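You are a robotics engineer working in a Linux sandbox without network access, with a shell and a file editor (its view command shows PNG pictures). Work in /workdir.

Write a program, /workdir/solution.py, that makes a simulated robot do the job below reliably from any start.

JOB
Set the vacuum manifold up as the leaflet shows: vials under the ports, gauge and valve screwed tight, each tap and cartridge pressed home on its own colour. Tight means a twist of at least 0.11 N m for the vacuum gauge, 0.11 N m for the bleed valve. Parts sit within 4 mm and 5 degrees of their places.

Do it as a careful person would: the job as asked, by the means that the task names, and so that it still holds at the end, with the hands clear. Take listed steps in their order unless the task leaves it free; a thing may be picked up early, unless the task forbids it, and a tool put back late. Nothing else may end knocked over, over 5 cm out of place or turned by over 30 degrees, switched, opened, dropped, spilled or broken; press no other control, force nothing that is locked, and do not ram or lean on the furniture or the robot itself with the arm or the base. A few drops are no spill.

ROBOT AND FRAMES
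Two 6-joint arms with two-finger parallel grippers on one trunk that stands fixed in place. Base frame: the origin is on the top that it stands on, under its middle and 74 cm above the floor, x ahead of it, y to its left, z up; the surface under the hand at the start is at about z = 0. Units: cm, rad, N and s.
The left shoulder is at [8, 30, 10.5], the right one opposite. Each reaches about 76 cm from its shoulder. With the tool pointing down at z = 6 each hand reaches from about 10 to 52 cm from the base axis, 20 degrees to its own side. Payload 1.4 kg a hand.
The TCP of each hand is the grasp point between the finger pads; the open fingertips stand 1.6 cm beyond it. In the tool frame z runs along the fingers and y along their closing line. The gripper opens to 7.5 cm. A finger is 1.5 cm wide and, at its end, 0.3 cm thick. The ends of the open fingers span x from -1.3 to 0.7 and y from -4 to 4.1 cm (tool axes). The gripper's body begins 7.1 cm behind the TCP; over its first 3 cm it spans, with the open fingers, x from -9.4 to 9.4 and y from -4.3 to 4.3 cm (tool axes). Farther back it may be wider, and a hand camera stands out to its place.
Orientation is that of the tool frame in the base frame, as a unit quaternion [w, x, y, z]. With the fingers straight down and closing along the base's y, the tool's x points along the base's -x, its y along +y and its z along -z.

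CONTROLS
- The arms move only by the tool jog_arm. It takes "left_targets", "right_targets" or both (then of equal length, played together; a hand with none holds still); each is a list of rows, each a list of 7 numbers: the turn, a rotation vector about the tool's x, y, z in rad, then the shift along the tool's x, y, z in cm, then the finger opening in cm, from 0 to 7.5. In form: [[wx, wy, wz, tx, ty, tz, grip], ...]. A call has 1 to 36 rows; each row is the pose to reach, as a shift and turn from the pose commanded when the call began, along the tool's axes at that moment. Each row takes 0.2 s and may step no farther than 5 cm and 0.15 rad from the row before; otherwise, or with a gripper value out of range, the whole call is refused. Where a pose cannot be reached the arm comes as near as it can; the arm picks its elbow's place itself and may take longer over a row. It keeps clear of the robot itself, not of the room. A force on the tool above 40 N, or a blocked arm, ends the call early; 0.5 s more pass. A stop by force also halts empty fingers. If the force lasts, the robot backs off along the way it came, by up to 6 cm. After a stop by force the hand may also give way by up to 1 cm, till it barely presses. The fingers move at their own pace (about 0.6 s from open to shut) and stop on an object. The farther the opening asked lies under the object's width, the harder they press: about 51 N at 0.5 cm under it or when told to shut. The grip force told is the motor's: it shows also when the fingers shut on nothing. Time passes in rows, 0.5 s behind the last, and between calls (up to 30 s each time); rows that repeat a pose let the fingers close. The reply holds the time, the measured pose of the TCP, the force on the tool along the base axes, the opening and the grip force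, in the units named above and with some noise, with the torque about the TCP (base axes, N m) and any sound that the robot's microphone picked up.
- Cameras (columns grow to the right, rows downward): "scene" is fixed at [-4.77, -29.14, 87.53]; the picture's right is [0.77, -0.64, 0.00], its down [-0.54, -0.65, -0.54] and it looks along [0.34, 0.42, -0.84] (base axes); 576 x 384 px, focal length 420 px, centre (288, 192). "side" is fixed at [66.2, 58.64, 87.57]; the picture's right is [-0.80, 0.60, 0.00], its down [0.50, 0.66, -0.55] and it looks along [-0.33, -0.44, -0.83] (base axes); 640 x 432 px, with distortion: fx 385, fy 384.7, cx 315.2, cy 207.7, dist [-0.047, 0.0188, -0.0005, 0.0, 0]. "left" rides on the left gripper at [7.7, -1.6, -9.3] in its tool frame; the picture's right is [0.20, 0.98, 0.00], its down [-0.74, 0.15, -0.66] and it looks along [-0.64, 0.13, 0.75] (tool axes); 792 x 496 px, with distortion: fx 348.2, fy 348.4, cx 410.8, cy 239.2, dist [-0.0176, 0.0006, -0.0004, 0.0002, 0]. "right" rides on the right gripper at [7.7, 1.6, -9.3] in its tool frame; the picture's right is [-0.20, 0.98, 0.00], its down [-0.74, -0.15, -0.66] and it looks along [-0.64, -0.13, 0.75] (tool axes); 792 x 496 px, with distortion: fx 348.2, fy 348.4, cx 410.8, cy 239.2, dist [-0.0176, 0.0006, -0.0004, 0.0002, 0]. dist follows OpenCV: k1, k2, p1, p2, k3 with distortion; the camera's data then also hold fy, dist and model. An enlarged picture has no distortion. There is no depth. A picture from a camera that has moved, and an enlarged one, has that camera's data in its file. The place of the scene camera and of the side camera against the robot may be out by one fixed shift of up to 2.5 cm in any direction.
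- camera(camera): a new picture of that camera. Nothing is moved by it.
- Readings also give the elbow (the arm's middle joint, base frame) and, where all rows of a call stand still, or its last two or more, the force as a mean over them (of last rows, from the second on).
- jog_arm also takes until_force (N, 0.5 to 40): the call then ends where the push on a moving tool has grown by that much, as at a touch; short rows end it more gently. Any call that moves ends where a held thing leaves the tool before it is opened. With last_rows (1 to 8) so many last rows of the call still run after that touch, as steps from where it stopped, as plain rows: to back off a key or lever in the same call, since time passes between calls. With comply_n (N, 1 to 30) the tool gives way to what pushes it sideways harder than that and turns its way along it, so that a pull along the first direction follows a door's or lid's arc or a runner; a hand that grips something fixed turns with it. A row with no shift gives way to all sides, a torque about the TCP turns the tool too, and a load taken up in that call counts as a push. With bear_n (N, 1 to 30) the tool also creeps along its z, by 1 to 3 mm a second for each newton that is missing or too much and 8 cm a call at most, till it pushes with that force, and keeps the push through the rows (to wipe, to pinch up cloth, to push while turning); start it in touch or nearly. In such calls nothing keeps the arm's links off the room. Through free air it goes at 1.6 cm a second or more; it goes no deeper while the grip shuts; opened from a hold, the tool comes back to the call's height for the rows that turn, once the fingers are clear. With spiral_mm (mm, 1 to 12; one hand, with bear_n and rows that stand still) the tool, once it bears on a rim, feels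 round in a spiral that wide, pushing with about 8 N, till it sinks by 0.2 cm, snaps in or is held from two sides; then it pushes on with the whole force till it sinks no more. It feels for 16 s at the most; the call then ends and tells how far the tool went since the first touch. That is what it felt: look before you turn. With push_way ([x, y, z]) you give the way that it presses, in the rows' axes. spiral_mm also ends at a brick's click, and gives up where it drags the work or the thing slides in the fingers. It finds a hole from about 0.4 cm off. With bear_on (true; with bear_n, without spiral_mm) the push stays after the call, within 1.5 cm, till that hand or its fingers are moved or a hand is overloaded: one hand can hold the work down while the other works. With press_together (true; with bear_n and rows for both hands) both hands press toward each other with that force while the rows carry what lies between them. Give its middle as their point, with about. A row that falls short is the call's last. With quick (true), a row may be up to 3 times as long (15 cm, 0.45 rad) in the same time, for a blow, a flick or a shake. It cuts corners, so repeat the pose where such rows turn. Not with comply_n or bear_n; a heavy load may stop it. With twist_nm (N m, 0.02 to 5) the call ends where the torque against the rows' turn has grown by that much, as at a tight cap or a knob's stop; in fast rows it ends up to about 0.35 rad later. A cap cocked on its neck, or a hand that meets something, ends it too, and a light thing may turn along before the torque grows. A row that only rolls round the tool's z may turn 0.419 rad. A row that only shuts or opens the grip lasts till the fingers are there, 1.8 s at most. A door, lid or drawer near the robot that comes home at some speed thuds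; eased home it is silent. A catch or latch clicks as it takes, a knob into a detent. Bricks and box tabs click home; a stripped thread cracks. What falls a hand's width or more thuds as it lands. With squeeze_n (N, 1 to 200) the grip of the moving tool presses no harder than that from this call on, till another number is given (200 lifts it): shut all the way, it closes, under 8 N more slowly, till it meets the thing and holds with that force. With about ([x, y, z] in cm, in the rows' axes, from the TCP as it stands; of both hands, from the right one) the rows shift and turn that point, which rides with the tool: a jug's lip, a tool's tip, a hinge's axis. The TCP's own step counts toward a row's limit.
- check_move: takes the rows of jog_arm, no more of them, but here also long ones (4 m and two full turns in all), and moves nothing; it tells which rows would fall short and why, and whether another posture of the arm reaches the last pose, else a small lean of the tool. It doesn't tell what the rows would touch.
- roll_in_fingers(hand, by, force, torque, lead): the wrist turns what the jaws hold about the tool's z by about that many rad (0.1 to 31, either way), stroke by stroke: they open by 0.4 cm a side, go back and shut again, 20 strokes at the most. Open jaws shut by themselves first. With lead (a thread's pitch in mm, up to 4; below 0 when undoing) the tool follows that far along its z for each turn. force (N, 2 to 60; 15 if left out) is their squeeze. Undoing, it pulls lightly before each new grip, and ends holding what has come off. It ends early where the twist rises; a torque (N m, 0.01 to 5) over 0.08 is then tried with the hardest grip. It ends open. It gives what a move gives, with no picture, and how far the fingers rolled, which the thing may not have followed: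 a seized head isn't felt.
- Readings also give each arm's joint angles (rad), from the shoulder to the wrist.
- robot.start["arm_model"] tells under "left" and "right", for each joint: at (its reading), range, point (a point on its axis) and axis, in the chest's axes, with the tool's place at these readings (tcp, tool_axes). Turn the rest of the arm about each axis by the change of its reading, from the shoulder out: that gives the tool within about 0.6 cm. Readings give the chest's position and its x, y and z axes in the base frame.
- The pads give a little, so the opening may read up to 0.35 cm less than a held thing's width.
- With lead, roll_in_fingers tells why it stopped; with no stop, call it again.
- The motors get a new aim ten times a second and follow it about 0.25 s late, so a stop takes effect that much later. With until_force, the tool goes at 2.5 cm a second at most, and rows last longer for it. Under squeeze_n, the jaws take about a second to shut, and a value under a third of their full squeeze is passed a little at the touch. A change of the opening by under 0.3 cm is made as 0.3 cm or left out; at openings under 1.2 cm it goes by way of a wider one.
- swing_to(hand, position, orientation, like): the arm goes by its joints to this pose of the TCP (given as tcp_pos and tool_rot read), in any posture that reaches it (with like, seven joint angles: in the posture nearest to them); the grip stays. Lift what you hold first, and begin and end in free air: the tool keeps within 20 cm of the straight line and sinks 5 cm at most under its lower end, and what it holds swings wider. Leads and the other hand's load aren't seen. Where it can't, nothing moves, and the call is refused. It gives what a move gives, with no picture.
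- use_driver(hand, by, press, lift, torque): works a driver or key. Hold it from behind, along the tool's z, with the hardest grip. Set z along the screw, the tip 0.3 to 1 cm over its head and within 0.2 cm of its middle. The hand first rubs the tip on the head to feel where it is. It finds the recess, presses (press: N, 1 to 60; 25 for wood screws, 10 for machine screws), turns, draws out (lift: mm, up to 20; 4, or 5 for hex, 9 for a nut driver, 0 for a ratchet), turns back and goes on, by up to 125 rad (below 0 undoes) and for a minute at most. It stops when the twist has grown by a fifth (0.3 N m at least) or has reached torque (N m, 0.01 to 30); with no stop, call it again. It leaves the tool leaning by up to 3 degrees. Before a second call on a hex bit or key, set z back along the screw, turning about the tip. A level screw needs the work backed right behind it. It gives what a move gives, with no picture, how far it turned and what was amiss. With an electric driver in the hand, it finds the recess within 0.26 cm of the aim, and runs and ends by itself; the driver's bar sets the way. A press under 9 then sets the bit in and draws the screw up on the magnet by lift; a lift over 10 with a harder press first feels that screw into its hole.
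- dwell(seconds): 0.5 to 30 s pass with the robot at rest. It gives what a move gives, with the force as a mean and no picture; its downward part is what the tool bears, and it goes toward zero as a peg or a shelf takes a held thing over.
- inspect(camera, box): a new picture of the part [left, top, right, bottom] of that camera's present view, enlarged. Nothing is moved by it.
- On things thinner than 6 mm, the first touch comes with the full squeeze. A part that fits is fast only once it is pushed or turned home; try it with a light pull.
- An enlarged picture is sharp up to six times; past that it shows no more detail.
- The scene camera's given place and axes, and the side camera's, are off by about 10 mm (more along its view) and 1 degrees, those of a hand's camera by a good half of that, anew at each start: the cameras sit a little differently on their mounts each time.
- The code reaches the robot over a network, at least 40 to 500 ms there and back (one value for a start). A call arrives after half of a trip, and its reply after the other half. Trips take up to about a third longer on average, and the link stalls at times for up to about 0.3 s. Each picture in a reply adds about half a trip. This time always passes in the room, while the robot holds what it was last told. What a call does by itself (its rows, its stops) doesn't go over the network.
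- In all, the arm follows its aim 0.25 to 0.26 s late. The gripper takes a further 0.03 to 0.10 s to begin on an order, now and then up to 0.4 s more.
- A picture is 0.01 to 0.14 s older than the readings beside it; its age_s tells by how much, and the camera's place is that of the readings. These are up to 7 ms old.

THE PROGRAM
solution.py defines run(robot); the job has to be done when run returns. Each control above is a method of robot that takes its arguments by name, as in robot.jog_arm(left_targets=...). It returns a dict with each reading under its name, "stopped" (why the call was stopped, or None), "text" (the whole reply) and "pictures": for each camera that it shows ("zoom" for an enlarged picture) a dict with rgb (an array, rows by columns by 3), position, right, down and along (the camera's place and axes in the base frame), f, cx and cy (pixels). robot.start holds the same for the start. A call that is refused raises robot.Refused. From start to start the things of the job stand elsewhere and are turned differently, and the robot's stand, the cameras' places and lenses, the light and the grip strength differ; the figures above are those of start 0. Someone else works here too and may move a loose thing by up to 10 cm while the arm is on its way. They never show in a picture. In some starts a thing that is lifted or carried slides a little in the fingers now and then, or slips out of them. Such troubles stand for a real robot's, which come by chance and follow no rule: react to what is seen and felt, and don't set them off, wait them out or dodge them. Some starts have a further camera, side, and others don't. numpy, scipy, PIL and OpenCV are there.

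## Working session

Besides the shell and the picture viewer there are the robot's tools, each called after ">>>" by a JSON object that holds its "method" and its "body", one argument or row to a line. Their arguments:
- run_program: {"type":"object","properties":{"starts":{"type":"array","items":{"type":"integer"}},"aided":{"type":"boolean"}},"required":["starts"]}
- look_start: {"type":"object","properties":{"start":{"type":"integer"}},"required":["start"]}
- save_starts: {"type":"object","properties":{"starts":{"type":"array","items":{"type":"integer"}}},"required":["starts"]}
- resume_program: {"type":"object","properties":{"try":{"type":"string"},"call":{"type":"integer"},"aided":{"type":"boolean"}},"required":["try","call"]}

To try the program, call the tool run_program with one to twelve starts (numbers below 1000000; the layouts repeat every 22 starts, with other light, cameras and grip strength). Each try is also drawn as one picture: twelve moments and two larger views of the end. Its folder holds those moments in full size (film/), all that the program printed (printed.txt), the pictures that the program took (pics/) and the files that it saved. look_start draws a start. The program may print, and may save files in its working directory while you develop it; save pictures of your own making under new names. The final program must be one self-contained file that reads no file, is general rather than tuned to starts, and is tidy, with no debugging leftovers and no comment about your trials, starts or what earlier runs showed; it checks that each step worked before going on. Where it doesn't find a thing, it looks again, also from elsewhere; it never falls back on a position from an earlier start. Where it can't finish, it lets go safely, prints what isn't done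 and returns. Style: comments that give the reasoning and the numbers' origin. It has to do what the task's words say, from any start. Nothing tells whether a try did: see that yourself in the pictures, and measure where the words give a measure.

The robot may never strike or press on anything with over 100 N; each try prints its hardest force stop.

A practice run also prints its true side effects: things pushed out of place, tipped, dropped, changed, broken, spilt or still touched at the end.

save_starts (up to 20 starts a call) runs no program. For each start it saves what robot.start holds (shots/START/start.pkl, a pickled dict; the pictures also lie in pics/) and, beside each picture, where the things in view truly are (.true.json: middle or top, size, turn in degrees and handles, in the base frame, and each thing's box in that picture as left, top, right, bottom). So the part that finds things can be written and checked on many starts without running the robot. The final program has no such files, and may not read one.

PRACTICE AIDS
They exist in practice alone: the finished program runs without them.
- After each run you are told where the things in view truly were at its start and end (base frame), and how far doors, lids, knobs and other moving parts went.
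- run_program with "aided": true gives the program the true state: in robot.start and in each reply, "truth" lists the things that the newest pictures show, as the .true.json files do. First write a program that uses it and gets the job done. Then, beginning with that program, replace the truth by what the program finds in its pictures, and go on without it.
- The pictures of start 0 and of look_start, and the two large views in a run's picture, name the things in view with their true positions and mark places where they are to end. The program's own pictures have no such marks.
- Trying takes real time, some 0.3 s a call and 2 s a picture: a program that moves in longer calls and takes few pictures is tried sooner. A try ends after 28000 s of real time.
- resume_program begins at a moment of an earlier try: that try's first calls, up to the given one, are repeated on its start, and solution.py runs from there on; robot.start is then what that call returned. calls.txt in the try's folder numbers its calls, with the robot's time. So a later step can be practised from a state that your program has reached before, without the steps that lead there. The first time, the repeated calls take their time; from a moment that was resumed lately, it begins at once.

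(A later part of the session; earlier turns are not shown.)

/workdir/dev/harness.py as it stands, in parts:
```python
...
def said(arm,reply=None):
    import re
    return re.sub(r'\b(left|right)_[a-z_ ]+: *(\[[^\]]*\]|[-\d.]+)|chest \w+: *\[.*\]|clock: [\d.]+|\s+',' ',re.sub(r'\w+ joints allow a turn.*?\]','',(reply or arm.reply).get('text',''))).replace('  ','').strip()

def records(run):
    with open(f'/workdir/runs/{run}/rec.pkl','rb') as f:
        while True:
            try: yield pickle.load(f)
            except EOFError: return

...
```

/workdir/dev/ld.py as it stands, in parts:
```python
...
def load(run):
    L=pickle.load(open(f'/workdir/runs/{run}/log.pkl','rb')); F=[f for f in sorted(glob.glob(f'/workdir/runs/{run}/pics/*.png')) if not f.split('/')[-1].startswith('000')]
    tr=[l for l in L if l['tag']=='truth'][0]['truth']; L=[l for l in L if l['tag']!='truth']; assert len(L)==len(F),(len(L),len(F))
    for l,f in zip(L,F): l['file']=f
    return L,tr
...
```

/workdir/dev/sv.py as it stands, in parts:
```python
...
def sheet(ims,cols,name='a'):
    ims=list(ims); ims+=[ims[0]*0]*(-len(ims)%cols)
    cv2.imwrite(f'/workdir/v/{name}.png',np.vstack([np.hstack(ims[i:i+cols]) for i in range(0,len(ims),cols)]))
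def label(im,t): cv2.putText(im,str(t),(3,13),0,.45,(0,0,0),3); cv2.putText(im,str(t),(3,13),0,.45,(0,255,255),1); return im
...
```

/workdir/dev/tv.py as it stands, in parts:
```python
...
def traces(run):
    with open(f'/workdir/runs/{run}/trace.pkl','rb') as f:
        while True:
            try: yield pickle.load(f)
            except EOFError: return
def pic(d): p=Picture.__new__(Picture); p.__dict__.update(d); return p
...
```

View /workdir/v/a.png

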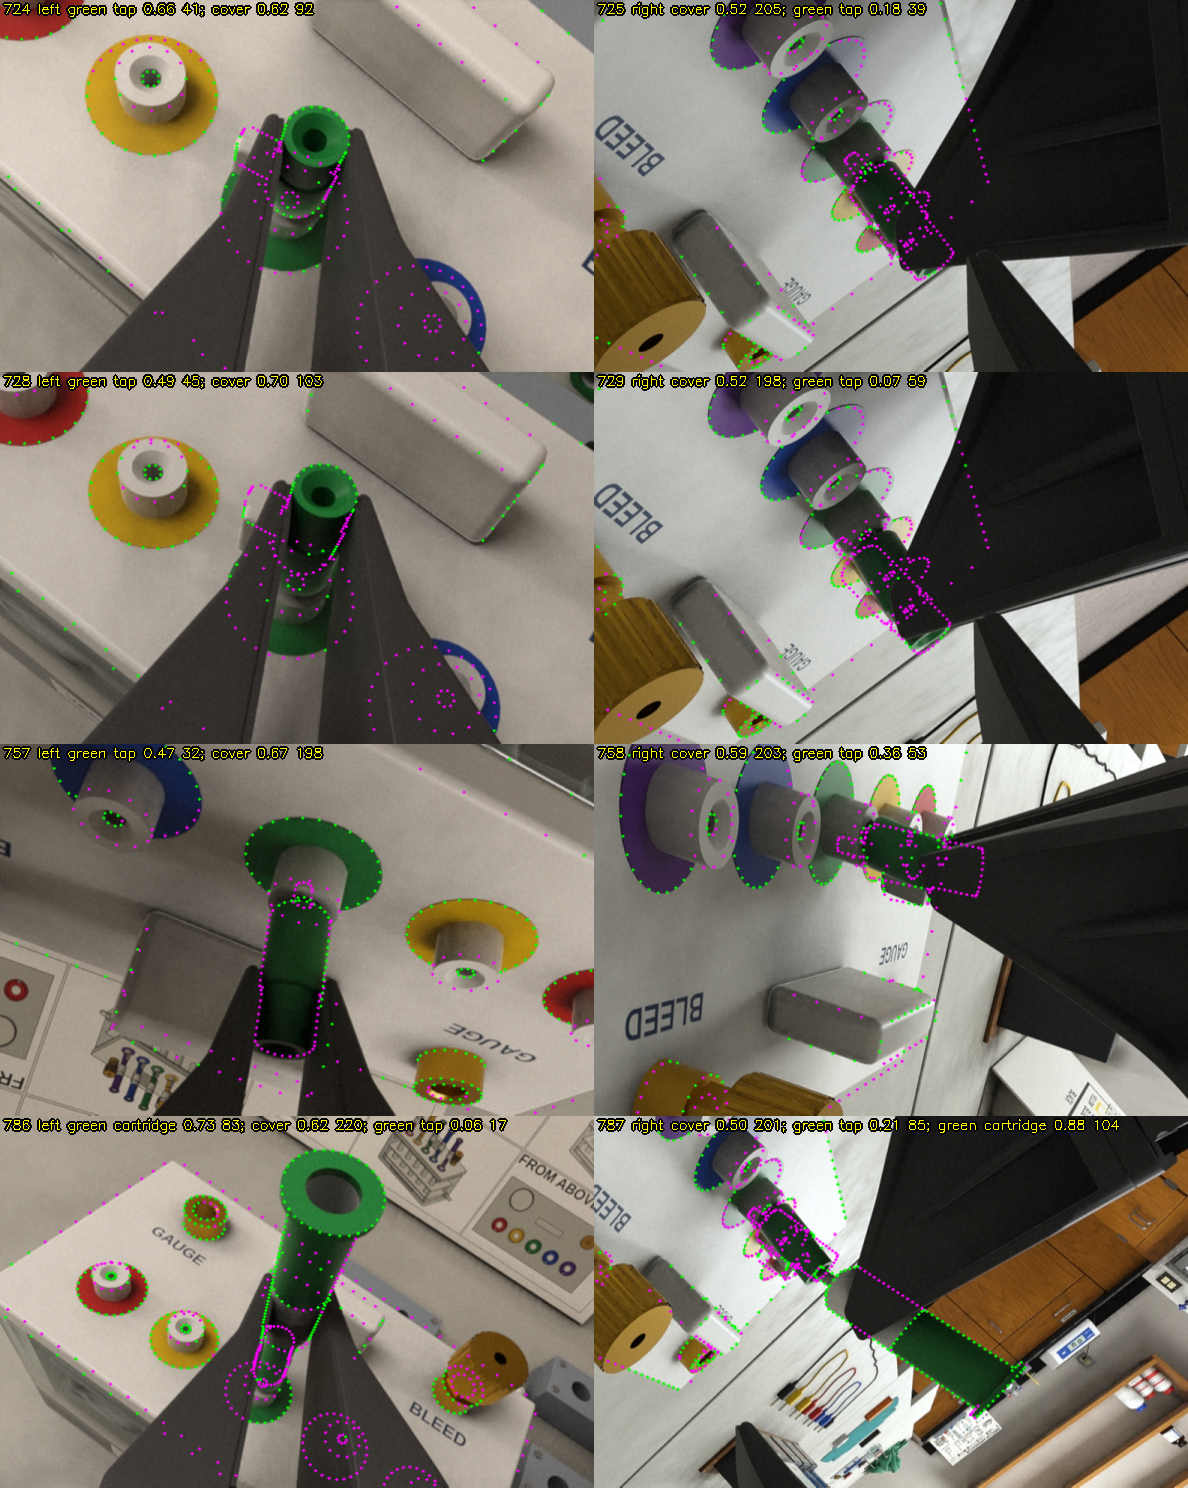

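```bash
cd /workdir; grep -n -A40 "take .* tap" runs/012_start4/log.txt | cut -c1-300 | head -60; python - <<'EOF'
import json,glob
for f in ['shots/4/pics/000_scene.true.json']:
    d=json.load(open(f)); d=d if isinstance(d,list) else d.get('things',d)
    for t in d:
        if 'green' in t['name'] or 'cover' in t['name']: print(t)
EOF
```

```text
129:[931 t1560 c11 p81] take red tap right slant 65 open 2.9 score 0.88 107 moved [-0.14  0.02  0.04] at [ 55.82 -19.55   0.61]
130-[939 t1570 c11 p81]    close on [-0.04  0.19  0.09] [-0.02  0.18  0.09] spare 0.9
131-[940 t1572 c11 p81]    opening 0.98 want 1.12
132-[942 t1573 c11 p82]    in hand 0.77 83 [ 0.2   0.9  -0.6  -0.07 -0.   -0.04] opening 0.98
133-[945 t1585 c12 p82]    watcher left stays worth 0.0 far 33 across 0.67 up 0.73
134-[948 t1586 c12 p84]    measure [(0.58, 85, 0), (0.54, 125, 0), (0.0, 0, 0), (0.0, 0, 0)] grip [-0.3  -0.4   0.3  -0.02  0.05  0.15] base [-0.    0.   -0.1   0.01  0.03 -0.02] cam [0. 0. 0. 0. 0. 0.] 
135-        offset [ 0.24 -0.12  2.31] tilt [0.1 0.7] yaw -83.9 doubt [0.18 0.15 0.05]
136-[952 t1592 c12 p84]    peck 0 start [-0.01 -0.06 -0.11] left [-0.17 -0.04  0.79] force [-1.5 -1.3  5.9]
137-[954 t1592 c12 p86]    measure [(0.61, 70, 0), (0.76, 29, 0), (0.0, 0, 0), (0.0, 0, 0)] grip [ 0.3   0.3   0.1  -0.03  0.04  0.  ] base [-0.   -0.1   0.2  -0.02 -0.05 -0.08] cam [0. 0. 0. 0. 0. 0.] 
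138-        offset [0.02 0.08 0.9 ] tilt [0.5 0.9] yaw -84.6 doubt [0.13 0.14 0.05]
139-[960 t1599 c12 p86]    peck 1 start [-0.05  0.13 -0.09] left [-0.    0.08  0.93] force [ 0.5 -1.1  2.7]
140-[962 t1599 c12 p88]    measure [(0.62, 76, 0), (0.84, 31, 0), (0.0, 0, 0), (0.0, 0, 0)] grip [ 0.1   0.1   0.1  -0.02  0.02 -0.  ] base [ 0.   -0.1   0.1  -0.03 -0.01  0.04] cam [0. 0. 0. 0. 0. 0.] 
141-        offset [0.15 0.17 0.81] tilt [0.3 1.3] yaw -84.5 doubt [0.13 0.18 0.05]
142-[965 t1604 c12 p88]    peck 2 start [-0.01 -0.04 -0.15] left [0.02 0.04 0.97] force [-0.3  0.4  3.4]
143-[967 t1604 c12 p90]    measure [(0.63, 76, 0), (0.87, 30, 0), (0.0, 0, 0), (0.0, 0, 0)] grip [ 0.    0.1   0.1  -0.    0.01 -0.  ] base [-0.   -0.1   0.1  -0.01  0.01 -0.  ] cam [0. 0. 0. 0. 0. 0.] 
144-        offset [0.13 0.04 0.91] tilt [0.7 0.6] yaw -84.3 doubt [0.13 0.14 0.05]
145-[970 t1608 c12 p90]    peck 3 start [ 0.02  0.02 -0.08] left [-0.   -0.26  1.08] force [-0.1  1.4  3.3]
146-[972 t1608 c12 p92]    measure [(0.59, 79, 0), (0.77, 31, 0), (0.0, 0, 0), (0.0, 0, 0)] grip [ 0.2   0.3   0.   -0.02  0.02  0.  ] base [ 0.   -0.1  -0.    0.06 -0.01  0.01] cam [0. 0. 0. 0. 0. 0.] 
147-        offset [ 0.06 -0.21  1.1 ] tilt [0.2 1.2] yaw -84.3 doubt [0.13 0.14 0.05]
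148-[978 t1616 c12 p92]    peck 4 start [ 0.04 -0.04 -0.  ] left [-0.05  0.15  0.96] force [1.8 0.7 3.6]
149-[980 t1616 c12 p94]    measure [(0.64, 75, 0), (0.86, 29, 0), (0.0, 0, 0), (0.0, 0, 0)] grip [-0.1  -0.1   0.    0.01 -0.   -0.01] base [-0.    0.    0.1  -0.01 -0.02  0.02] cam [0. 0. 0. 0. 0. 0.] 
150-        offset [0.07 0.23 0.9 ] tilt [0.4 1. ] yaw -84.6 doubt [0.13 0.13 0.05]
151-[986 t1623 c12 p94]    peck 5 start [-0.03 -0.05 -0.02] left [-0.05  0.03  1.11] force [-0.4  0.9  4.5]
152-[988 t1623 c12 p96]    measure [(0.65, 79, 0), (0.69, 32, 0), (0.0, 0, 0), (0.0, 0, 0)] grip [ 0.   -0.    0.   -0.    0.01 -0.  ] base [-0.   -0.1   0.1   0.05 -0.01 -0.03] cam [0. 0. 0. 0. 0. 0.] 
153-        offset [-0.02  0.12  1.01] tilt [0.2 0.9] yaw -84.3 doubt [0.13 0.13 0.05]
154-[992 t1629 c12 p96]    peck 6 start [0.03 0.02 0.06] left [-0.1  -0.11  1.08] force [ 1.2 -0.6  3.7]
155-[994 t1629 c13 p98]    measure [(0.65, 77, 0), (0.77, 31, 0), (0.0, 0, 0), (0.0, 0, 0)] grip [ 0.  0.  0. -0.  0. -0.] base [ 0.1   0.   -0.   -0.12  0.08 -0.01] cam [0. 0. 0. 0. 0. 0.] 
156-        offset [ 0.07 -0.11  1.07] tilt [0.  1.4] yaw -84.7 doubt [0.13 0.13 0.05]
157-[997 t1634 c13 p98]    peck 7 start [ 0.03 -0.05 -0.07] left [0.05 0.21 1.07] force [0.2 0.3 2.7]
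158-[999 t1634 c13 p100]    measure [(0.64, 78, 0), (0.83, 30, 0), (0.0, 0, 0), (0.0, 0, 0)] grip [ 0.1   0.1   0.   -0.01  0.01  0.  ] base [-0.    0.   -0.   -0.   -0.02  0.04] cam [0. 0. 0. 0. 0. 0.] 
159-        offset [0.16 0.27 0.98] tilt [0.2 1.3] yaw -84.6 doubt [0.13 0.14 0.05]
160-[1002 t1638 c13 p100]    peck 8 start [-0.07 -0.02  0.09] left [-0.12 -0.16  1.08] force [-0.6  2.   3.6]
161-[1004 t1638 c13 p102]    measure [(0.67, 75, 0), (0.79, 29, 0), (0.0, 0, 0), (0.0, 0, 0)] grip [-0.1  -0.1   0.    0.01 -0.01 -0.01] base [ 0.   -0.   -0.1   0.05  0.03  0.  ] cam [0. 0. 0. 0. 0. 0.] 
162-        offset [-0.09 -0.14  1.07] tilt [0.5 1.8] yaw -84.2 doubt [0.14 0.18 0.05]
163-[1008 t1644 c13 p102]    peck 9 start [ 0.02  0.04 -0.04] left [-0.    0.11  1.28] force [ 0.  -0.2  3.6]
164-[1010 t1644 c13 p104]    measure [(0.57, 93, 0), (0.67, 33, 0), (0.0, 0, 0), (0.0, 0, 0)] grip [ 0.1   0.    0.   -0.01  0.01  0.  ] base [-0.   -0.    0.1  -0.   -0.03 -0.02] cam [0. 0. 0. 0. 0. 0.] 
165-        offset [0.16 0.13 1.29] tilt [0.6 1.3] yaw -84.3 doubt [0.13 0.14 0.05]
166-[1011 t1645 c13 p104] TROUBLE the red tap does not go in
167-[1013 t1650 c13 p104]    watcher left stays worth 0.0 far 32 across 0.6 up 0.73
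168-[1016 t1652 c13 p106]    measure [(0.62, 87, 0), (0.6, 150, 0), (0.0, 0, 0), (0.0, 0, 0)] grip [-0.1  -0.1   0.1   0.   -0.   -0.01] base [ 0.   -0.2  -0.    0.02 -0.02 -0.02] cam [0. 0. 0. 0. 0. 0.] 
169-        offset [0.05 0.02 2.55] tilt [0.6 0.5] yaw -101.9 doubt [0.28 0.11 0.05]
{'name': 'manifold cover', 'centre': [23.0, 53.0, 3.1], 'size': [22.5, 11.5, 6.2], 'yaw': 29.0, 'tilt': 0, 'foot_top_z': [0.0, 6.2], 'box': [348, 57, 413, 100]}
{'name': 'green manifold tap', 'centre': [8.7, -15.7, 0.5], 'size': [1.2, 1.9, 3.6], 'yaw': 162.0, 'tilt': 90, 'foot_top_z': [-0.4, 1.4], 'box': [181, 196, 194, 205]}
{'name': 'green cartridge', 'centre': [53.5, 17.3, 0.9], 'size': [1.9, 1.9, 7.4], 'yaw': -12.0, 'tilt': 88, 'foot_top_z': [-0.2, 1.9], 'box': [383, 211, 405, 236]}
```

```bash
cd /workdir/dev; python - <<'EOF'
from harness import *
from m_job import *
R=list(records('013_start4'))
for c,n,k,o,tag,aims in R:
    if c in (726,727,751,752,755,756) : print(c,n,{a:(b if a!='left_targets' else len(b)) for a,b in k.items()}); print('   ',o['text'][:1500] if c in(726,) else said(None,o), o['clock'], o['left_wrist_force'], o['left_tcp_pos'])
    if c in (723,725,724,750,722): print(c,n,o.get('clock'),o.get('left_tcp_pos'),o.get('left_wrist_force'))
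print()
for c,n,k,o,tag,aims in R:
    if 600<c<705 and n=='jog_arm' and 'left_targets' in k: print(c,len(k['left_targets']),'rz %.2f'%k['left_targets'][-1][2],'g',round(k['left_targets'][-1][6],1),k.get('squeeze_n',''),'open',o['left_opening'],'gf',o['left_gripper_force'],'T',o['left_torque'],'F',o['left_wrist_force'],'q6',o['left_joint angles'][-1], o['stopped'] or '')
EOF
```

```text
722 jog_arm 1220.8 [28.76, 20.5, 16.92] [-1.3, -2.7, -1.2]
723 jog_arm 1223.0 [28.74, 20.52, 14.92] [-1.8, -0.6, 7.4]
724 inspect None None None
725 inspect None None None
726 jog_arm {'left_targets': 12, 'bear_n': 16, 'push_way': [-0.828340528177696, 0.08071927110455758, 0.5543792642682845]}
    clock: 1226.3
left_tcp_pos: [28.94, 20.59, 14.48]
left_tool_rot: [-0.182, 0.833, 0.206, 0.48]
left_wrist_force: [-8.3, -1.1, 16.1]
left_mean force: [-5.53, -1.53, 12.93]
left_torque: [0.23, 0.2, 0.03]
left_opening: 1.08
left_gripper_force: 38.6
left_joint angles: [1.121, -0.08, 0.0, 2.349, 1.147, 2.627, -1.375]
left_elbow: [6.02, 30.1, 36.79]
right_tcp_pos: [32.94, 4.22, 19.32]
right_tool_rot: [0.121, -0.524, 0.757, 0.372]
right_wrist_force: [-7.8, -4.8, -4.0]
right_mean force: [-7.4, -4.86, -4.46]
right_torque: [-0.14, 0.03, -0.05]
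right_opening: 7.49
right_gripper_force: 0.1
right_joint angles: [0.675, 0.485, 0.0, 1.068, 1.22, 0.84, -0.394]
right_elbow: [17.19, -21.01, 33.91]
left joints allow a turn about the tool's z of: [0.524, -1.92]
chest position: [0.01, -0.01, 10.48]
chest axes: [[1.0, 0.0, 0.0002], [0.0, 1.0, 0.0001], [-0.0002, -0.0001, 1.0]] 1226.3 [-8.3, -1.1, 16.1] [28.94, 20.59, 14.48]
727 swing_to {'hand': 'left', 'position': [28.949578084968493, 20.67115832201413, 14.477988373107365], 'like': [1.120182934316481, -0.07878760226260069, 0.0, 2.3501133224919664, 1.1523345905185947, 2.6261656067519814, -1.3727832434414806], 'orientation': [-0.1832765985757229, 0.8333596529208638, 0.20548862272843768, 0.4792659003385288]}
     1227.2 [1.2, 3.0, 1.0] [29.08, 20.42, 14.82]
750 jog_arm 1268.9 [28.66, 20.89, 15.13] [4.3, -1.6, 2.9]
751 jog_arm {'left_targets': 12, 'bear_n': 16, 'push_way': [0.31299604631043837, -0.017707194900929053, 0.9495893482146767]}
     1271.9 [-3.3, 0.9, 18.7] [28.7, 20.94, 14.87]
752 swing_to {'hand': 'left', 'position': [28.722291103334825, 20.935119152238443, 14.97892863909621], 'like': [0.4100672894750079, -0.25787646035220685, 0.0, 1.9470068006718197, 1.1329235489130012, 1.7629784771768773, 0.5978393447148155], 'orientation': [0.18440987486130028, -0.10732365658584737, 0.9769507072246123, 0.006476607446214045]}
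     1272.7 [-1.5, 1.8, 0.4] [28.64, 20.97, 14.97]
755 jog_arm {'left_targets': 12, 'bear_n': 22, 'push_way': [0.374830046232551, 0.02683639771835527, 0.9267050470342793]}
     1276.1 [-5.3, 2.3, 22.5] [28.81, 20.99, 14.42]
756 swing_to {'hand': 'left', 'position': [28.841708940454225, 20.998153041680258, 14.534428508942618], 'like': [0.4100672894750079, -0.32768278643889365, 0.0, 2.0288663702928993, 1.044397812326826, 1.7679784771768774, 0.5918393447148155], 'orientation': [0.21805437224692978, -0.10783838115236748, 0.9699151790588637, -0.00936588093275697]}
     1276.9 [-4.3, 2.5, 0.3] [28.69, 21.05, 14.73]

601 7 rz 0.70 g 0.0  open 2.48 gf 16.3 T [0.14, 0.05, 0.12] F [-0.1, 0.7, 1.7] q6 0.398 
602 7 rz 0.76 g 0.0  open 2.48 gf 16.2 T [0.0, -0.08, 0.09] F [0.7, 0.7, 5.3] q6 -0.325 
603 7 rz 0.76 g 0.0  open 2.48 gf 15.8 T [0.02, -0.04, 0.09] F [5.6, -1.8, 4.0] q6 -1.086 
604 3 rz -0.04 g 0.0  open 2.48 gf 16.3 T [0.04, 0.13, -0.09] F [0.2, 0.8, 0.7] q6 -1.082 
605 2 rz 0.00 g 4.4  open 4.48 gf 0.0 T [0.02, 0.0, -0.06] F [-0.9, 0.5, -0.7] q6 -1.075 
608 22 rz -2.18 g 4.4  open 4.48 gf 0.0 T [-0.09, -0.02, -0.09] F [3.3, -2.2, -0.1] q6 1.016 
609 2 rz 0.00 g 4.4  open 4.48 gf 0.1 T [0.02, -0.05, -0.09] F [6.1, -4.3, 3.3] q6 1.042 
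610 2 rz 0.00 g 0.0 20 open 2.52 gf 16.0 T [0.1, 0.04, -0.03] F [6.0, -4.0, 2.1] q6 1.042 
611 7 rz 0.71 g 0.0  open 2.52 gf 16.3 T [0.04, 0.01, 0.12] F [-1.3, 2.8, 4.2] q6 0.386 
612 7 rz 0.76 g 0.0  open 2.52 gf 16.7 T [-0.06, -0.07, 0.12] F [3.4, -1.3, 7.4] q6 -0.323 
613 7 rz 0.76 g 0.0  open 2.42 gf 15.9 T [0.02, -0.03, 0.04] F [6.3, -2.3, 4.3] q6 -1.096 
614 3 rz -0.03 g 0.0  open 2.42 gf 16.2 T [0.0, 0.18, -0.13] F [2.3, -0.8, 0.7] q6 -1.094 
615 2 rz 0.00 g 4.4  open 4.41 gf 0.1 T [0.04, 0.0, -0.04] F [2.9, -1.2, 0.5] q6 -1.087 
618 22 rz -2.19 g 4.4  open 4.41 gf 0.1 T [-0.07, 0.0, -0.07] F [2.5, -1.5, -1.5] q6 1.019 
619 2 rz 0.00 g 0.0 20 open 2.34 gf 15.7 T [0.07, 0.03, -0.04] F [3.2, -3.1, -0.7] q6 1.049 
620 7 rz 0.71 g 0.0  open 2.52 gf 22.1 T [0.16, 0.04, 0.21] F [-1.2, 1.8, 1.8] q6 0.401 
621 7 rz 0.76 g 0.0  open 2.52 gf 21.0 T [0.04, -0.16, 0.2] F [0.1, -0.2, 3.5] q6 -0.332 
622 7 rz 0.76 g 0.0  open 2.52 gf 21.3 T [0.0, -0.06, 0.22] F [6.1, -2.9, 3.9] q6 -1.077 
623 3 rz -0.05 g 0.0  open 2.52 gf 22.2 T [0.02, 0.1, -0.12] F [1.8, -1.1, 1.5] q6 -1.073 
624 2 rz 0.00 g 4.4  open 4.41 gf 0.0 T [0.05, 0.02, -0.08] F [3.3, -2.3, 1.0] q6 -1.066 
627 22 rz -2.17 g 4.4  open 4.41 gf 0.0 T [-0.04, -0.01, -0.07] F [3.1, -2.7, 0.5] q6 1.018 
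628 2 rz 0.00 g 0.0 25.0 open 2.48 gf 20.9 T [0.03, 0.06, -0.06] F [5.1, -3.7, -0.3] q6 1.049 
629 7 rz 0.71 g 0.0  open 2.48 gf 26.5 T [0.15, 0.01, 0.28] F [-0.2, 0.2, 2.5] q6 0.405 
630 7 rz 0.76 g 0.0  open 0.0 gf 42.0 T [-0.02, 0.0, -0.01] F [0.2, -0.3, 0.6] q6 -0.344 stopped in row 7 (left hand): the held thing left the tool; the commanded pose is now the measured one
631 2 rz 0.00 g 4.4  open 4.48 gf 0.0 T [-0.03, -0.05, -0.01] F [-1.1, -0.2, 0.3] q6 -0.344 
633 8 rz 0.01 g 4.4  open 4.48 gf 0.1 T [-0.04, -0.09, 0.06] F [-0.9, -0.6, -3.8] q6 -0.339 
634 27 rz -1.82 g 4.4  open 4.48 gf 0.0 T [-0.08, 0.04, -0.09] F [-0.8, -0.6, 1.7] q6 1.435 
638 7 rz 0.06 g 4.4  open 4.48 gf 0.1 T [0.08, 0.03, 0.04] F [5.3, -4.1, 3.8] q6 1.412 
639 9 rz 0.92 g 4.4  open 4.48 gf 0.1 T [0.08, 0.07, 0.05] F [6.2, -2.4, 2.7] q6 0.527 
640 9 rz 1.02 g 4.4  open 4.48 gf 0.0 T [-0.01, -0.03, 0.08] F [-2.2, 1.3, -3.2] q6 -0.471 
641 9 rz 1.01 g 4.4  open 4.48 gf 0.1 T [0.06, -0.1, 0.05] F [-5.4, 3.8, -4.1] q6 -1.48 
642 28 rz -2.99 g 4.4  open 4.48 gf 0.0 T [-0.08, 0.01, -0.05] F [-6.5, 2.8, -2.1] q6 1.407 
643 2 rz -0.01 g 4.4  open 4.48 gf 0.0 T [0.02, -0.06, -0.01] F [-6.1, 2.3, -3.1] q6 1.431 
644 2 rz 0.00 g 0.0 20 open 2.48 gf 16.6 T [-0.01, -0.03, 0.0] F [-4.2, 1.3, 0.3] q6 1.433 
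645 9 rz 0.97 g 0.0  open 2.48 gf 22.7 T [0.11, 0.05, 0.28] F [4.7, -1.9, 4.3] q6 0.55 
646 9 rz 1.02 g 0.0  open 2.42 gf 20.4 T [0.02, -0.12, 0.12] F [0.6, 1.1, 1.6] q6 -0.478 
647 9 rz 1.02 g 0.0  open 2.24 gf 18.0 T [0.05, -0.07, 0.18] F [-6.2, 0.9, 0.0] q6 -1.491 
648 3 rz -0.01 g 0.0  open 2.24 gf 17.3 T [-0.09, -0.03, -0.02] F [-1.3, 2.3, -0.2] q6 -1.489 
649 2 rz 0.00 g 4.4  open 4.44 gf 0.1 T [-0.08, -0.06, -0.03] F [0.0, 0.0, -0.2] q6 -1.491 
652 28 rz -2.97 g 4.4  open 4.44 gf 0.0 T [-0.05, 0.02, -0.08] F [-7.3, 3.5, -4.0] q6 1.396 
653 2 rz 0.00 g 0.0 25.0 open 2.42 gf 26.4 T [-0.05, -0.02, -0.03] F [-5.2, 2.4, 1.0] q6 1.428 
654 9 rz 0.94 g 0.0  open 2.48 gf 27.2 T [0.03, 0.02, 0.38] F [6.3, -2.4, 4.3] q6 0.546 
655 9 rz 1.02 g 0.0  open 2.48 gf 26.4 T [0.02, -0.11, 0.18] F [0.4, 0.7, 3.1] q6 -0.44 
656 9 rz 1.02 g 0.0  open 2.27 gf 24.7 T [0.02, -0.05, 0.19] F [-5.3, 2.3, 0.0] q6 -1.478 
657 3 rz -0.04 g 0.0  open 2.27 gf 23.8 T [0.07, 0.03, -0.13] F [2.9, -0.8, 1.3] q6 -1.473 
658 2 rz 0.00 g 4.4  open 4.48 gf 0.0 T [0.05, 0.07, -0.07] F [3.5, -1.6, 1.5] q6 -1.47 
661 28 rz -2.95 g 4.4  open 4.48 gf 0.0 T [-0.08, -0.05, -0.07] F [-6.0, 2.9, -2.8] q6 1.41 
662 2 rz 0.00 g 0.0 31.25 open 2.42 gf 31.2 T [-0.12, -0.02, -0.05] F [-4.7, 3.4, 0.4] q6 1.442 
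663 9 rz 0.96 g 0.0  open 2.42 gf 31.6 T [0.13, 0.01, 0.38] F [2.4, -0.7, 3.8] q6 0.555 
664 9 rz 1.02 g 0.0  open 2.42 gf 33.0 T [0.11, -0.18, 0.21] F [-1.3, 1.1, 1.2] q6 -0.456 
665 9 rz 1.02 g 0.0  open 2.34 gf 29.1 T [0.03, -0.09, 0.06] F [-3.1, 4.8, -1.0] q6 -1.454 
666 3 rz -0.08 g 0.0  open 2.31 gf 28.0 T [0.04, 0.03, -0.21] F [-0.9, 0.1, 0.3] q6 -1.456 
667 2 rz 0.00 g 4.4  open 4.41 gf 0.1 T [0.02, 0.0, -0.08] F [-0.5, 0.9, -0.7] q6 -1.44 
670 28 rz -2.92 g 4.4  open 4.41 gf 0.2 T [-0.07, -0.03, -0.03] F [-7.2, 3.4, -4.3] q6 1.421 
671 2 rz 0.00 g 0.0 39.0625 open 2.42 gf 35.4 T [-0.01, -0.08, -0.01] F [-6.4, 2.4, 0.0] q6 1.449 
672 9 rz 0.96 g 0.0  open 2.45 gf 35.4 T [0.09, 0.01, 0.44] F [4.6, -1.8, 2.7] q6 0.585 
673 9 rz 1.02 g 0.0  open 2.42 gf 29.8 T [0.03, -0.06, 0.16] F [-2.3, 1.5, 0.9] q6 -0.456 
674 9 rz 1.02 g 0.0  open 2.27 gf 27.5 T [0.0, -0.09, 0.16] F [-3.6, 4.5, 0.2] q6 -1.461 
675 3 rz -0.06 g 0.0  open 2.24 gf 30.8 T [0.02, 0.06, -0.23] F [1.2, -0.5, 0.7] q6 -1.468 
676 2 rz 0.00 g 4.4  open 4.44 gf 0.0 T [0.03, 0.06, -0.09] F [1.6, -0.7, 1.6] q6 -1.449 
679 28 rz -2.93 g 4.4  open 4.44 gf 0.0 T [-0.08, 0.0, -0.05] F [-5.4, 2.4, -3.0] q6 1.417 
680 2 rz 0.00 g 0.0 45 open 2.42 gf 41.0 T [-0.12, -0.07, -0.03] F [-5.9, 3.0, 0.0] q6 1.445 
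681 9 rz 0.96 g 0.0  open 2.45 gf 43.4 T [0.06, -0.02, 0.56] F [4.0, -1.3, 6.7] q6 0.59 
682 9 rz 1.02 g 0.0  open 2.38 gf 39.8 T [-0.05, 0.06, -0.08] F [0.2, -0.5, 3.9] q6 -0.436 
683 9 rz 1.02 g 0.0  open 0.0 gf 41.9 T [0.0, 0.02, -0.06] F [0.5, 0.6, -0.7] q6 -1.415 stopped in row 9 (left hand): the held thing left the tool; the commanded pose is now the measured one
684 2 rz 0.00 g 4.4  open 4.44 gf 0.0 T [-0.05, 0.01, -0.09] F [-1.7, 1.1, -0.3] q6 -1.407 
686 6 rz 0.01 g 4.4  open 4.44 gf 0.0 T [0.01, -0.02, 0.05] F [-5.9, 3.2, -4.9] q6 -1.4 
688 36 rz -2.53 g 4.4  open 4.44 gf 0.0 T [-0.07, 0.03, -0.04] F [-0.1, 2.5, 0.1] q6 1.332 
689 3 rz -0.09 g 4.4  open 4.44 gf 0.1 T [-0.09, 0.02, -0.08] F [-0.5, 1.8, 0.9] q6 1.463 
693 6 rz 0.00 g 4.4  open 4.44 gf 0.0 T [-0.08, 0.05, 0.08] F [4.4, -5.3, 2.5] q6 1.438 
694 8 rz 0.69 g 4.4  open 4.44 gf 0.1 T [0.08, 0.04, 0.02] F [4.4, -4.6, 3.5] q6 0.557 
695 8 rz 0.78 g 4.4  open 4.44 gf 0.0 T [0.01, -0.1, 0.09] F [-7.4, 0.4, -4.0] q6 -0.38 
696 8 rz 0.77 g 4.4  open 4.44 gf 0.1 T [0.06, -0.01, 0.05] F [-6.6, -0.2, -3.7] q6 -1.381 
697 24 rz -2.24 g 4.4  open 4.44 gf 0.0 T [-0.08, 0.03, -0.06] F [-4.3, 3.9, -3.6] q6 1.412 
698 2 rz -0.01 g 4.4  open 4.44 gf 0.0 T [-0.12, 0.06, -0.08] F [-2.4, 3.8, -3.1] q6 1.457 
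699 2 rz 0.03 g 4.4  open 4.44 gf 0.0 T [0.08, -0.02, 0.05] F [-5.1, 4.9, -4.6] q6 1.436 
700 2 rz 0.00 g 0.0 20 open 2.52 gf 16.6 T [-0.01, -0.08, 0.07] F [-1.6, 3.5, 1.0] q6 1.426 
701 9 rz 0.67 g 0.0  open 2.52 gf 22.4 T [0.13, 0.07, 0.35] F [3.5, -4.5, 3.6] q6 0.578 
702 8 rz 0.78 g 0.0  open 1.78 gf 11.6 T [0.03, 0.01, 0.12] F [-3.6, -1.6, -2.8] q6 -0.382 
703 8 rz 0.77 g 0.0  open 0.0 gf 0.6 T [0.03, 0.02, -0.05] F [1.5, 0.1, 1.3] q6 -0.618 stopped in row 3 (left hand): the held thing left the tool; the commanded pose is now the measured one
704 2 rz 0.00 g 4.4  open 4.48 gf 0.0 T [-0.05, 0.0, -0.09] F [0.1, 0.3, -0.2] q6 -0.616 
```

```bash
cd /workdir; grep -n -i "tap\|press\|push\|click" runs/012_start4/log.txt runs/011_start4/log.txt | cut -c1-220 | tail -32; python -c "
import cv2
a=cv2.imread('runs/012_start4/film.png'); cv2.imwrite('v/b.png',a[600:])"
```

```text
runs/012_start4/log.txt:128:[926 t1542 c11 p80] PLAN red tap 2.6
runs/012_start4/log.txt:129:[931 t1560 c11 p81] take red tap right slant 65 open 2.9 score 0.88 107 moved [-0.14  0.02  0.04] at [ 55.82 -19.55   0.61]
runs/012_start4/log.txt:166:[1011 t1645 c13 p104] TROUBLE the red tap does not go in
runs/012_start4/log.txt:200:[1083 t1714 c15 p126] TROUBLE the red tap does not go in
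runs/012_start4/log.txt:238:[1174 t1797 c17 p152] TROUBLE the red tap does not go in
```

View /workdir/v/b.png

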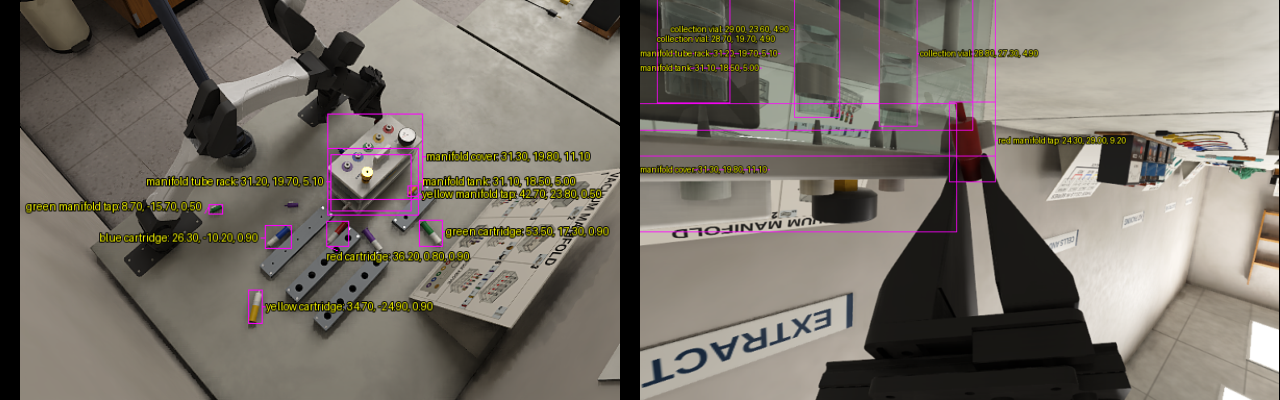

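```bash
cd /workdir; grep -l "tap" runs/01[01]*/log.txt; for r in 010_start9 011_start9 011_start10 010_start10 010_start4; do echo == $r; grep -n -i "tap\|press\|push\|click" runs/$r/log.txt | cut -c1-200 | tail -14; done
```

```text
runs/010_start10/log.txt
runs/010_start12/log.txt
runs/010_start4/log.txt
== 010_start9
== 011_start9
== 011_start10
== 010_start10
7:[72 t184 c43 p31] parts [('vial 5', 0.5), ('gauge', 0.56), ('valve', 0.56), ('yellow tap', 0.43), ('red cartridge', 0.55), ('blue cartridge', 0.49), ('purple cartridge', 0.46)] 7
== 010_start4
5:[72 t182 c37 p30] parts [('vial 4', 0.55), ('vial 5', 0.53), ('gauge', 0.53), ('valve', None), ('yellow tap', 0.48), ('blue tap', 0.45), ('red cartridge', 0.53), ('green cartridge', 0.4)] 8
6:[92 t266 c53 p39] parts [('valve', 0.51), ('blue tap', 0.55), ('red cartridge', 0.53), ('green cartridge', 0.46)] 4
185:[527 t820 c69 p155]    push [0.05 0.18 0.7 ] [0.6 0.3 7.2] left joints allow a turn about the tool's z of: [2.967, -1.222]
219:[597 t1024 c72 p175]    push [-0.18  0.29  0.35] [-4.   2.5  6.4] left joints allow a turn about the tool's z of: [2.094, -2.094]
229:[607 t1031 c72 p181] PLAN red tap 2.6
230:[610 t1042 c72 p182] take red tap right slant 65 open 2.9 score 0.89 106 moved [-0.17  0.1   0.04] at [ 55.82 -19.55   0.61]
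242:[642 t1079 c73 p189]    push 10 [ 0.02 -0.06  0.06] [ 0.6  3.  12.8] right joints allow a turn about the tool's z of: [1.745, -1.047]
```

```bash
cd /workdir; sed -n 229,262p runs/010_start4/log.txt | cut -c1-300; rm -f v/*.png; python -c "
import cv2
a=cv2.imread('runs/010_start4/film.png'); cv2.imwrite('v/b.png',a[600:])"
```

```text
[607 t1031 c72 p181] PLAN red tap 2.6
[610 t1042 c72 p182] take red tap right slant 65 open 2.9 score 0.89 106 moved [-0.17  0.1   0.04] at [ 55.82 -19.55   0.61]
[617 t1051 c73 p182]    off [-0.03  0.25 -0.07] opening 0.98 want 1.12
[619 t1052 c73 p183]    in hand 0.8 93 [ 0.3   1.6  -0.9   0.23 -0.01  0.03] opening 0.98
[621 t1061 c73 p183]    watcher left stays worth 0.0 far 30 across 0.47 up 0.77
[628 t1066 c73 p185]    measure [(0.64, 83), (0.68, 41), (0.0, 0), (0.0, 0)] grip [-0.7  -1.1   0.1   0.03  0.01  0.15] base [-0.1  -0.2  -0.   -0.09  0.23 -0.28] cam [0. 0. 0. 0. 0. 0.] 
        offset [-0.02  0.23  1.15] tilt [ 1.3 -0.2] yaw -115.5 doubt [0.23 0.08 0.05]
[634 t1071 c73 p187]    measure [(0.62, 84), (0.63, 41), (0.0, 0), (0.0, 0)] grip [-0.   -0.    0.1  -0.    0.01 -0.01] base [-0.   -0.1   0.1  -0.08 -0.02 -0.  ] cam [0. 0. 0. 0. 0. 0.] 
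        offset [ 0.11 -0.07  1.01] tilt [0.5 1. ] yaw -115.1 doubt [0.2  0.08 0.05]
[638 t1075 c73 p187]    lined up [ 0.02 -0.07  0.16]
[639 t1077 c73 p187]    entered [-0.09 -0.15  0.51] aim -0.15 force [-0.9 -3.8  4.3]
[641 t1077 c73 p189]    measure [(0.63, 75), (0.51, 45), (0.0, 0), (0.0, 0)] grip [-0.1  -0.6  -0.1   0.02  0.01  0.01] base [ 0.    0.3   0.   -0.11 -0.08  0.01] cam [0. 0. 0. 0. 0. 0.] 
        offset [ 0.17 -0.08  0.45] tilt [0.3 2.1] yaw -115.8 doubt [0.24 0.11 0.05]
[642 t1079 c73 p189]    push 10 [ 0.02 -0.06  0.06] [ 0.6  3.  12.8] right joints allow a turn about the tool's z of: [1.745, -1.047]
[643 t1081 c73 p189] STOPPED jog_arm stopped in row 5 (right hand): the arm was blocked; the commanded pose is now the measured one
[643 t1081 c73 p189] TROUBLE the right arm stopped: stopped in row 5 (right hand): the arm was blocked; the commanded pose is now the measured one
[645 t1084 c73 p189]    watcher left stays worth 0.0 far 31 across 0.42 up 0.77
[652 t1089 c74 p191]    measure [(0.5, 88), (0.38, 110), (0.0, 0), (0.0, 0)] grip [ 1.1  -0.2   0.2   0.02  0.09 -0.01] base [ 0.   -0.1  -0.3   0.42  0.47 -1.48] cam [0. 0. 0. 0. 0. 0.] 
        offset [ 0.02 -1.02  3.56] tilt [-1.1  3. ] yaw -121.1 doubt [0.23 0.07 0.05]
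[659 t1095 c74 p193]    measure [(0.48, 89), (0.15, 137), (0.0, 0), (0.0, 0)] grip [-0.4   0.   -0.1  -0.02 -0.03 -0.  ] base [0. 0. 0. 0. 0. 0.] cam [0. 0. 0. 0. 0. 0.] 
        offset [-0.08 -0.9   3.26] tilt [1.4 5. ] yaw -122.6 doubt [0.24 0.18 0.11]
[666 t1101 c74 p195]    measure [(0.49, 89), (0.24, 104), (0.0, 0), (0.0, 0)] grip [-0.2  -0.4  -0.    0.03 -0.03 -0.  ] base [0. 0. 0. 0. 0. 0.] cam [0. 0. 0. 0. 0. 0.] 
        offset [ 0.09 -0.87  3.24] tilt [1.2 4.8] yaw -122.2 doubt [0.24 0.18 0.11]
[673 t1107 c74 p197]    measure [(0.48, 87), (0.21, 136), (0.0, 0), (0.0, 0)] grip [-0.   -0.4   0.1   0.02 -0.   -0.02] base [0. 0. 0. 0. 0. 0.] cam [0. 0. 0. 0. 0. 0.] 
        offset [ 0.06 -0.76  3.19] tilt [0.9 4.5] yaw -121.9 doubt [0.24 0.18 0.11]
[677 t1111 c74 p197]    lined up [-0.11 -0.82 -1.78]
[678 t1115 c74 p197]    entered [-0.11 -0.86  3.09] aim -0.15 force [-1.7  4.9 14.2]
[680 t1115 c74 p199]    measure [(0.48, 88), (0.16, 139), (0.0, 0), (0.0, 0)] grip [-0.7  -0.3  -0.    0.   -0.04  0.01] base [0. 0. 0. 0. 0. 0.] cam [0. 0. 0. 0. 0. 0.] 
        offset [-0.   -0.84  3.06] tilt [1.9 5.4] yaw -122.0 doubt [0.31 0.25 0.16]
[681 t1118 c74 p199] STOPPED jog_arm stopped in row 5 (right hand): the arm was blocked; the commanded pose is now the measured one
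[681 t1118 c74 p199] TROUBLE the right arm stopped: stopped in row 5 (right hand): the arm was blocked; the commanded pose is now the measured one
[683 t1122 c75 p199]    watcher left stays worth 0.0 far 32 across 0.62 up 0.79
[690 t1128 c75 p201]    measure [(0.06, 87), (0.4, 94), (0.0, 0), (0.0, 0)] grip [0. 0. 0. 0. 0. 0.] base [ 0.1  -0.3  -0.1  -0.11  0.88 -0.36] cam [0. 0. 0. 0. 0. 0.] 
        offset [-0.34 -1.2   3.44] tilt [1.7 3. ] yaw -77.9 doubt [0.28 0.31 0.23]
```

View /workdir/v/b.png

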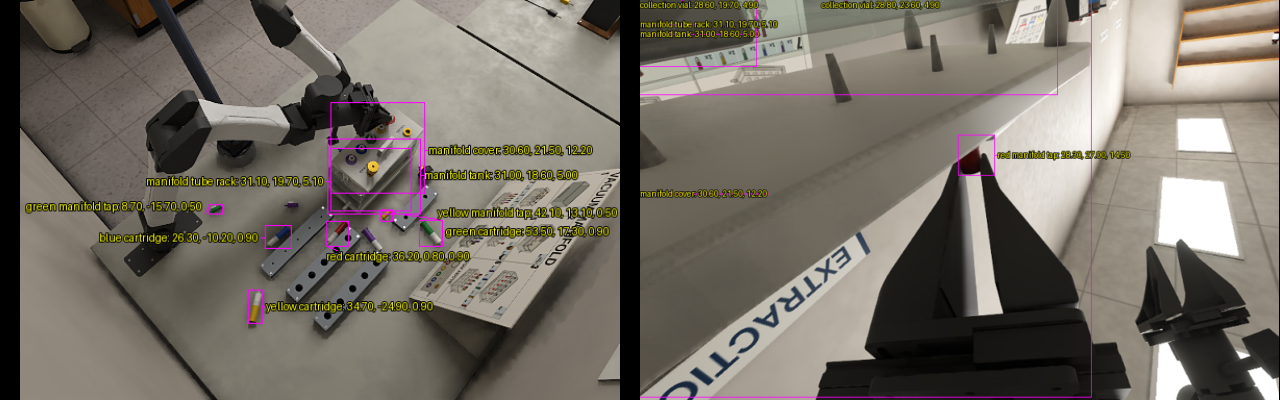

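```bash
cd /workdir/dev; rm -f ../v/*.png; python - <<'EOF'
from tv import *
G={}
for call,tag,d,items in traces('013_start4'):
    if call in (725,729,733,736,745,753,754,758,761,762,780): G.setdefault(call,pic(d))
ims=[]
for c,p in G.items():
    im=(255*(p.rgb[...,::-1]/255.)**.5).astype(np.uint8)
    if c in (725,733,754,758,762,780): ims.append(label(im,str(c)))
sheet(ims,2)
EOF
```

```text
(no output)
```

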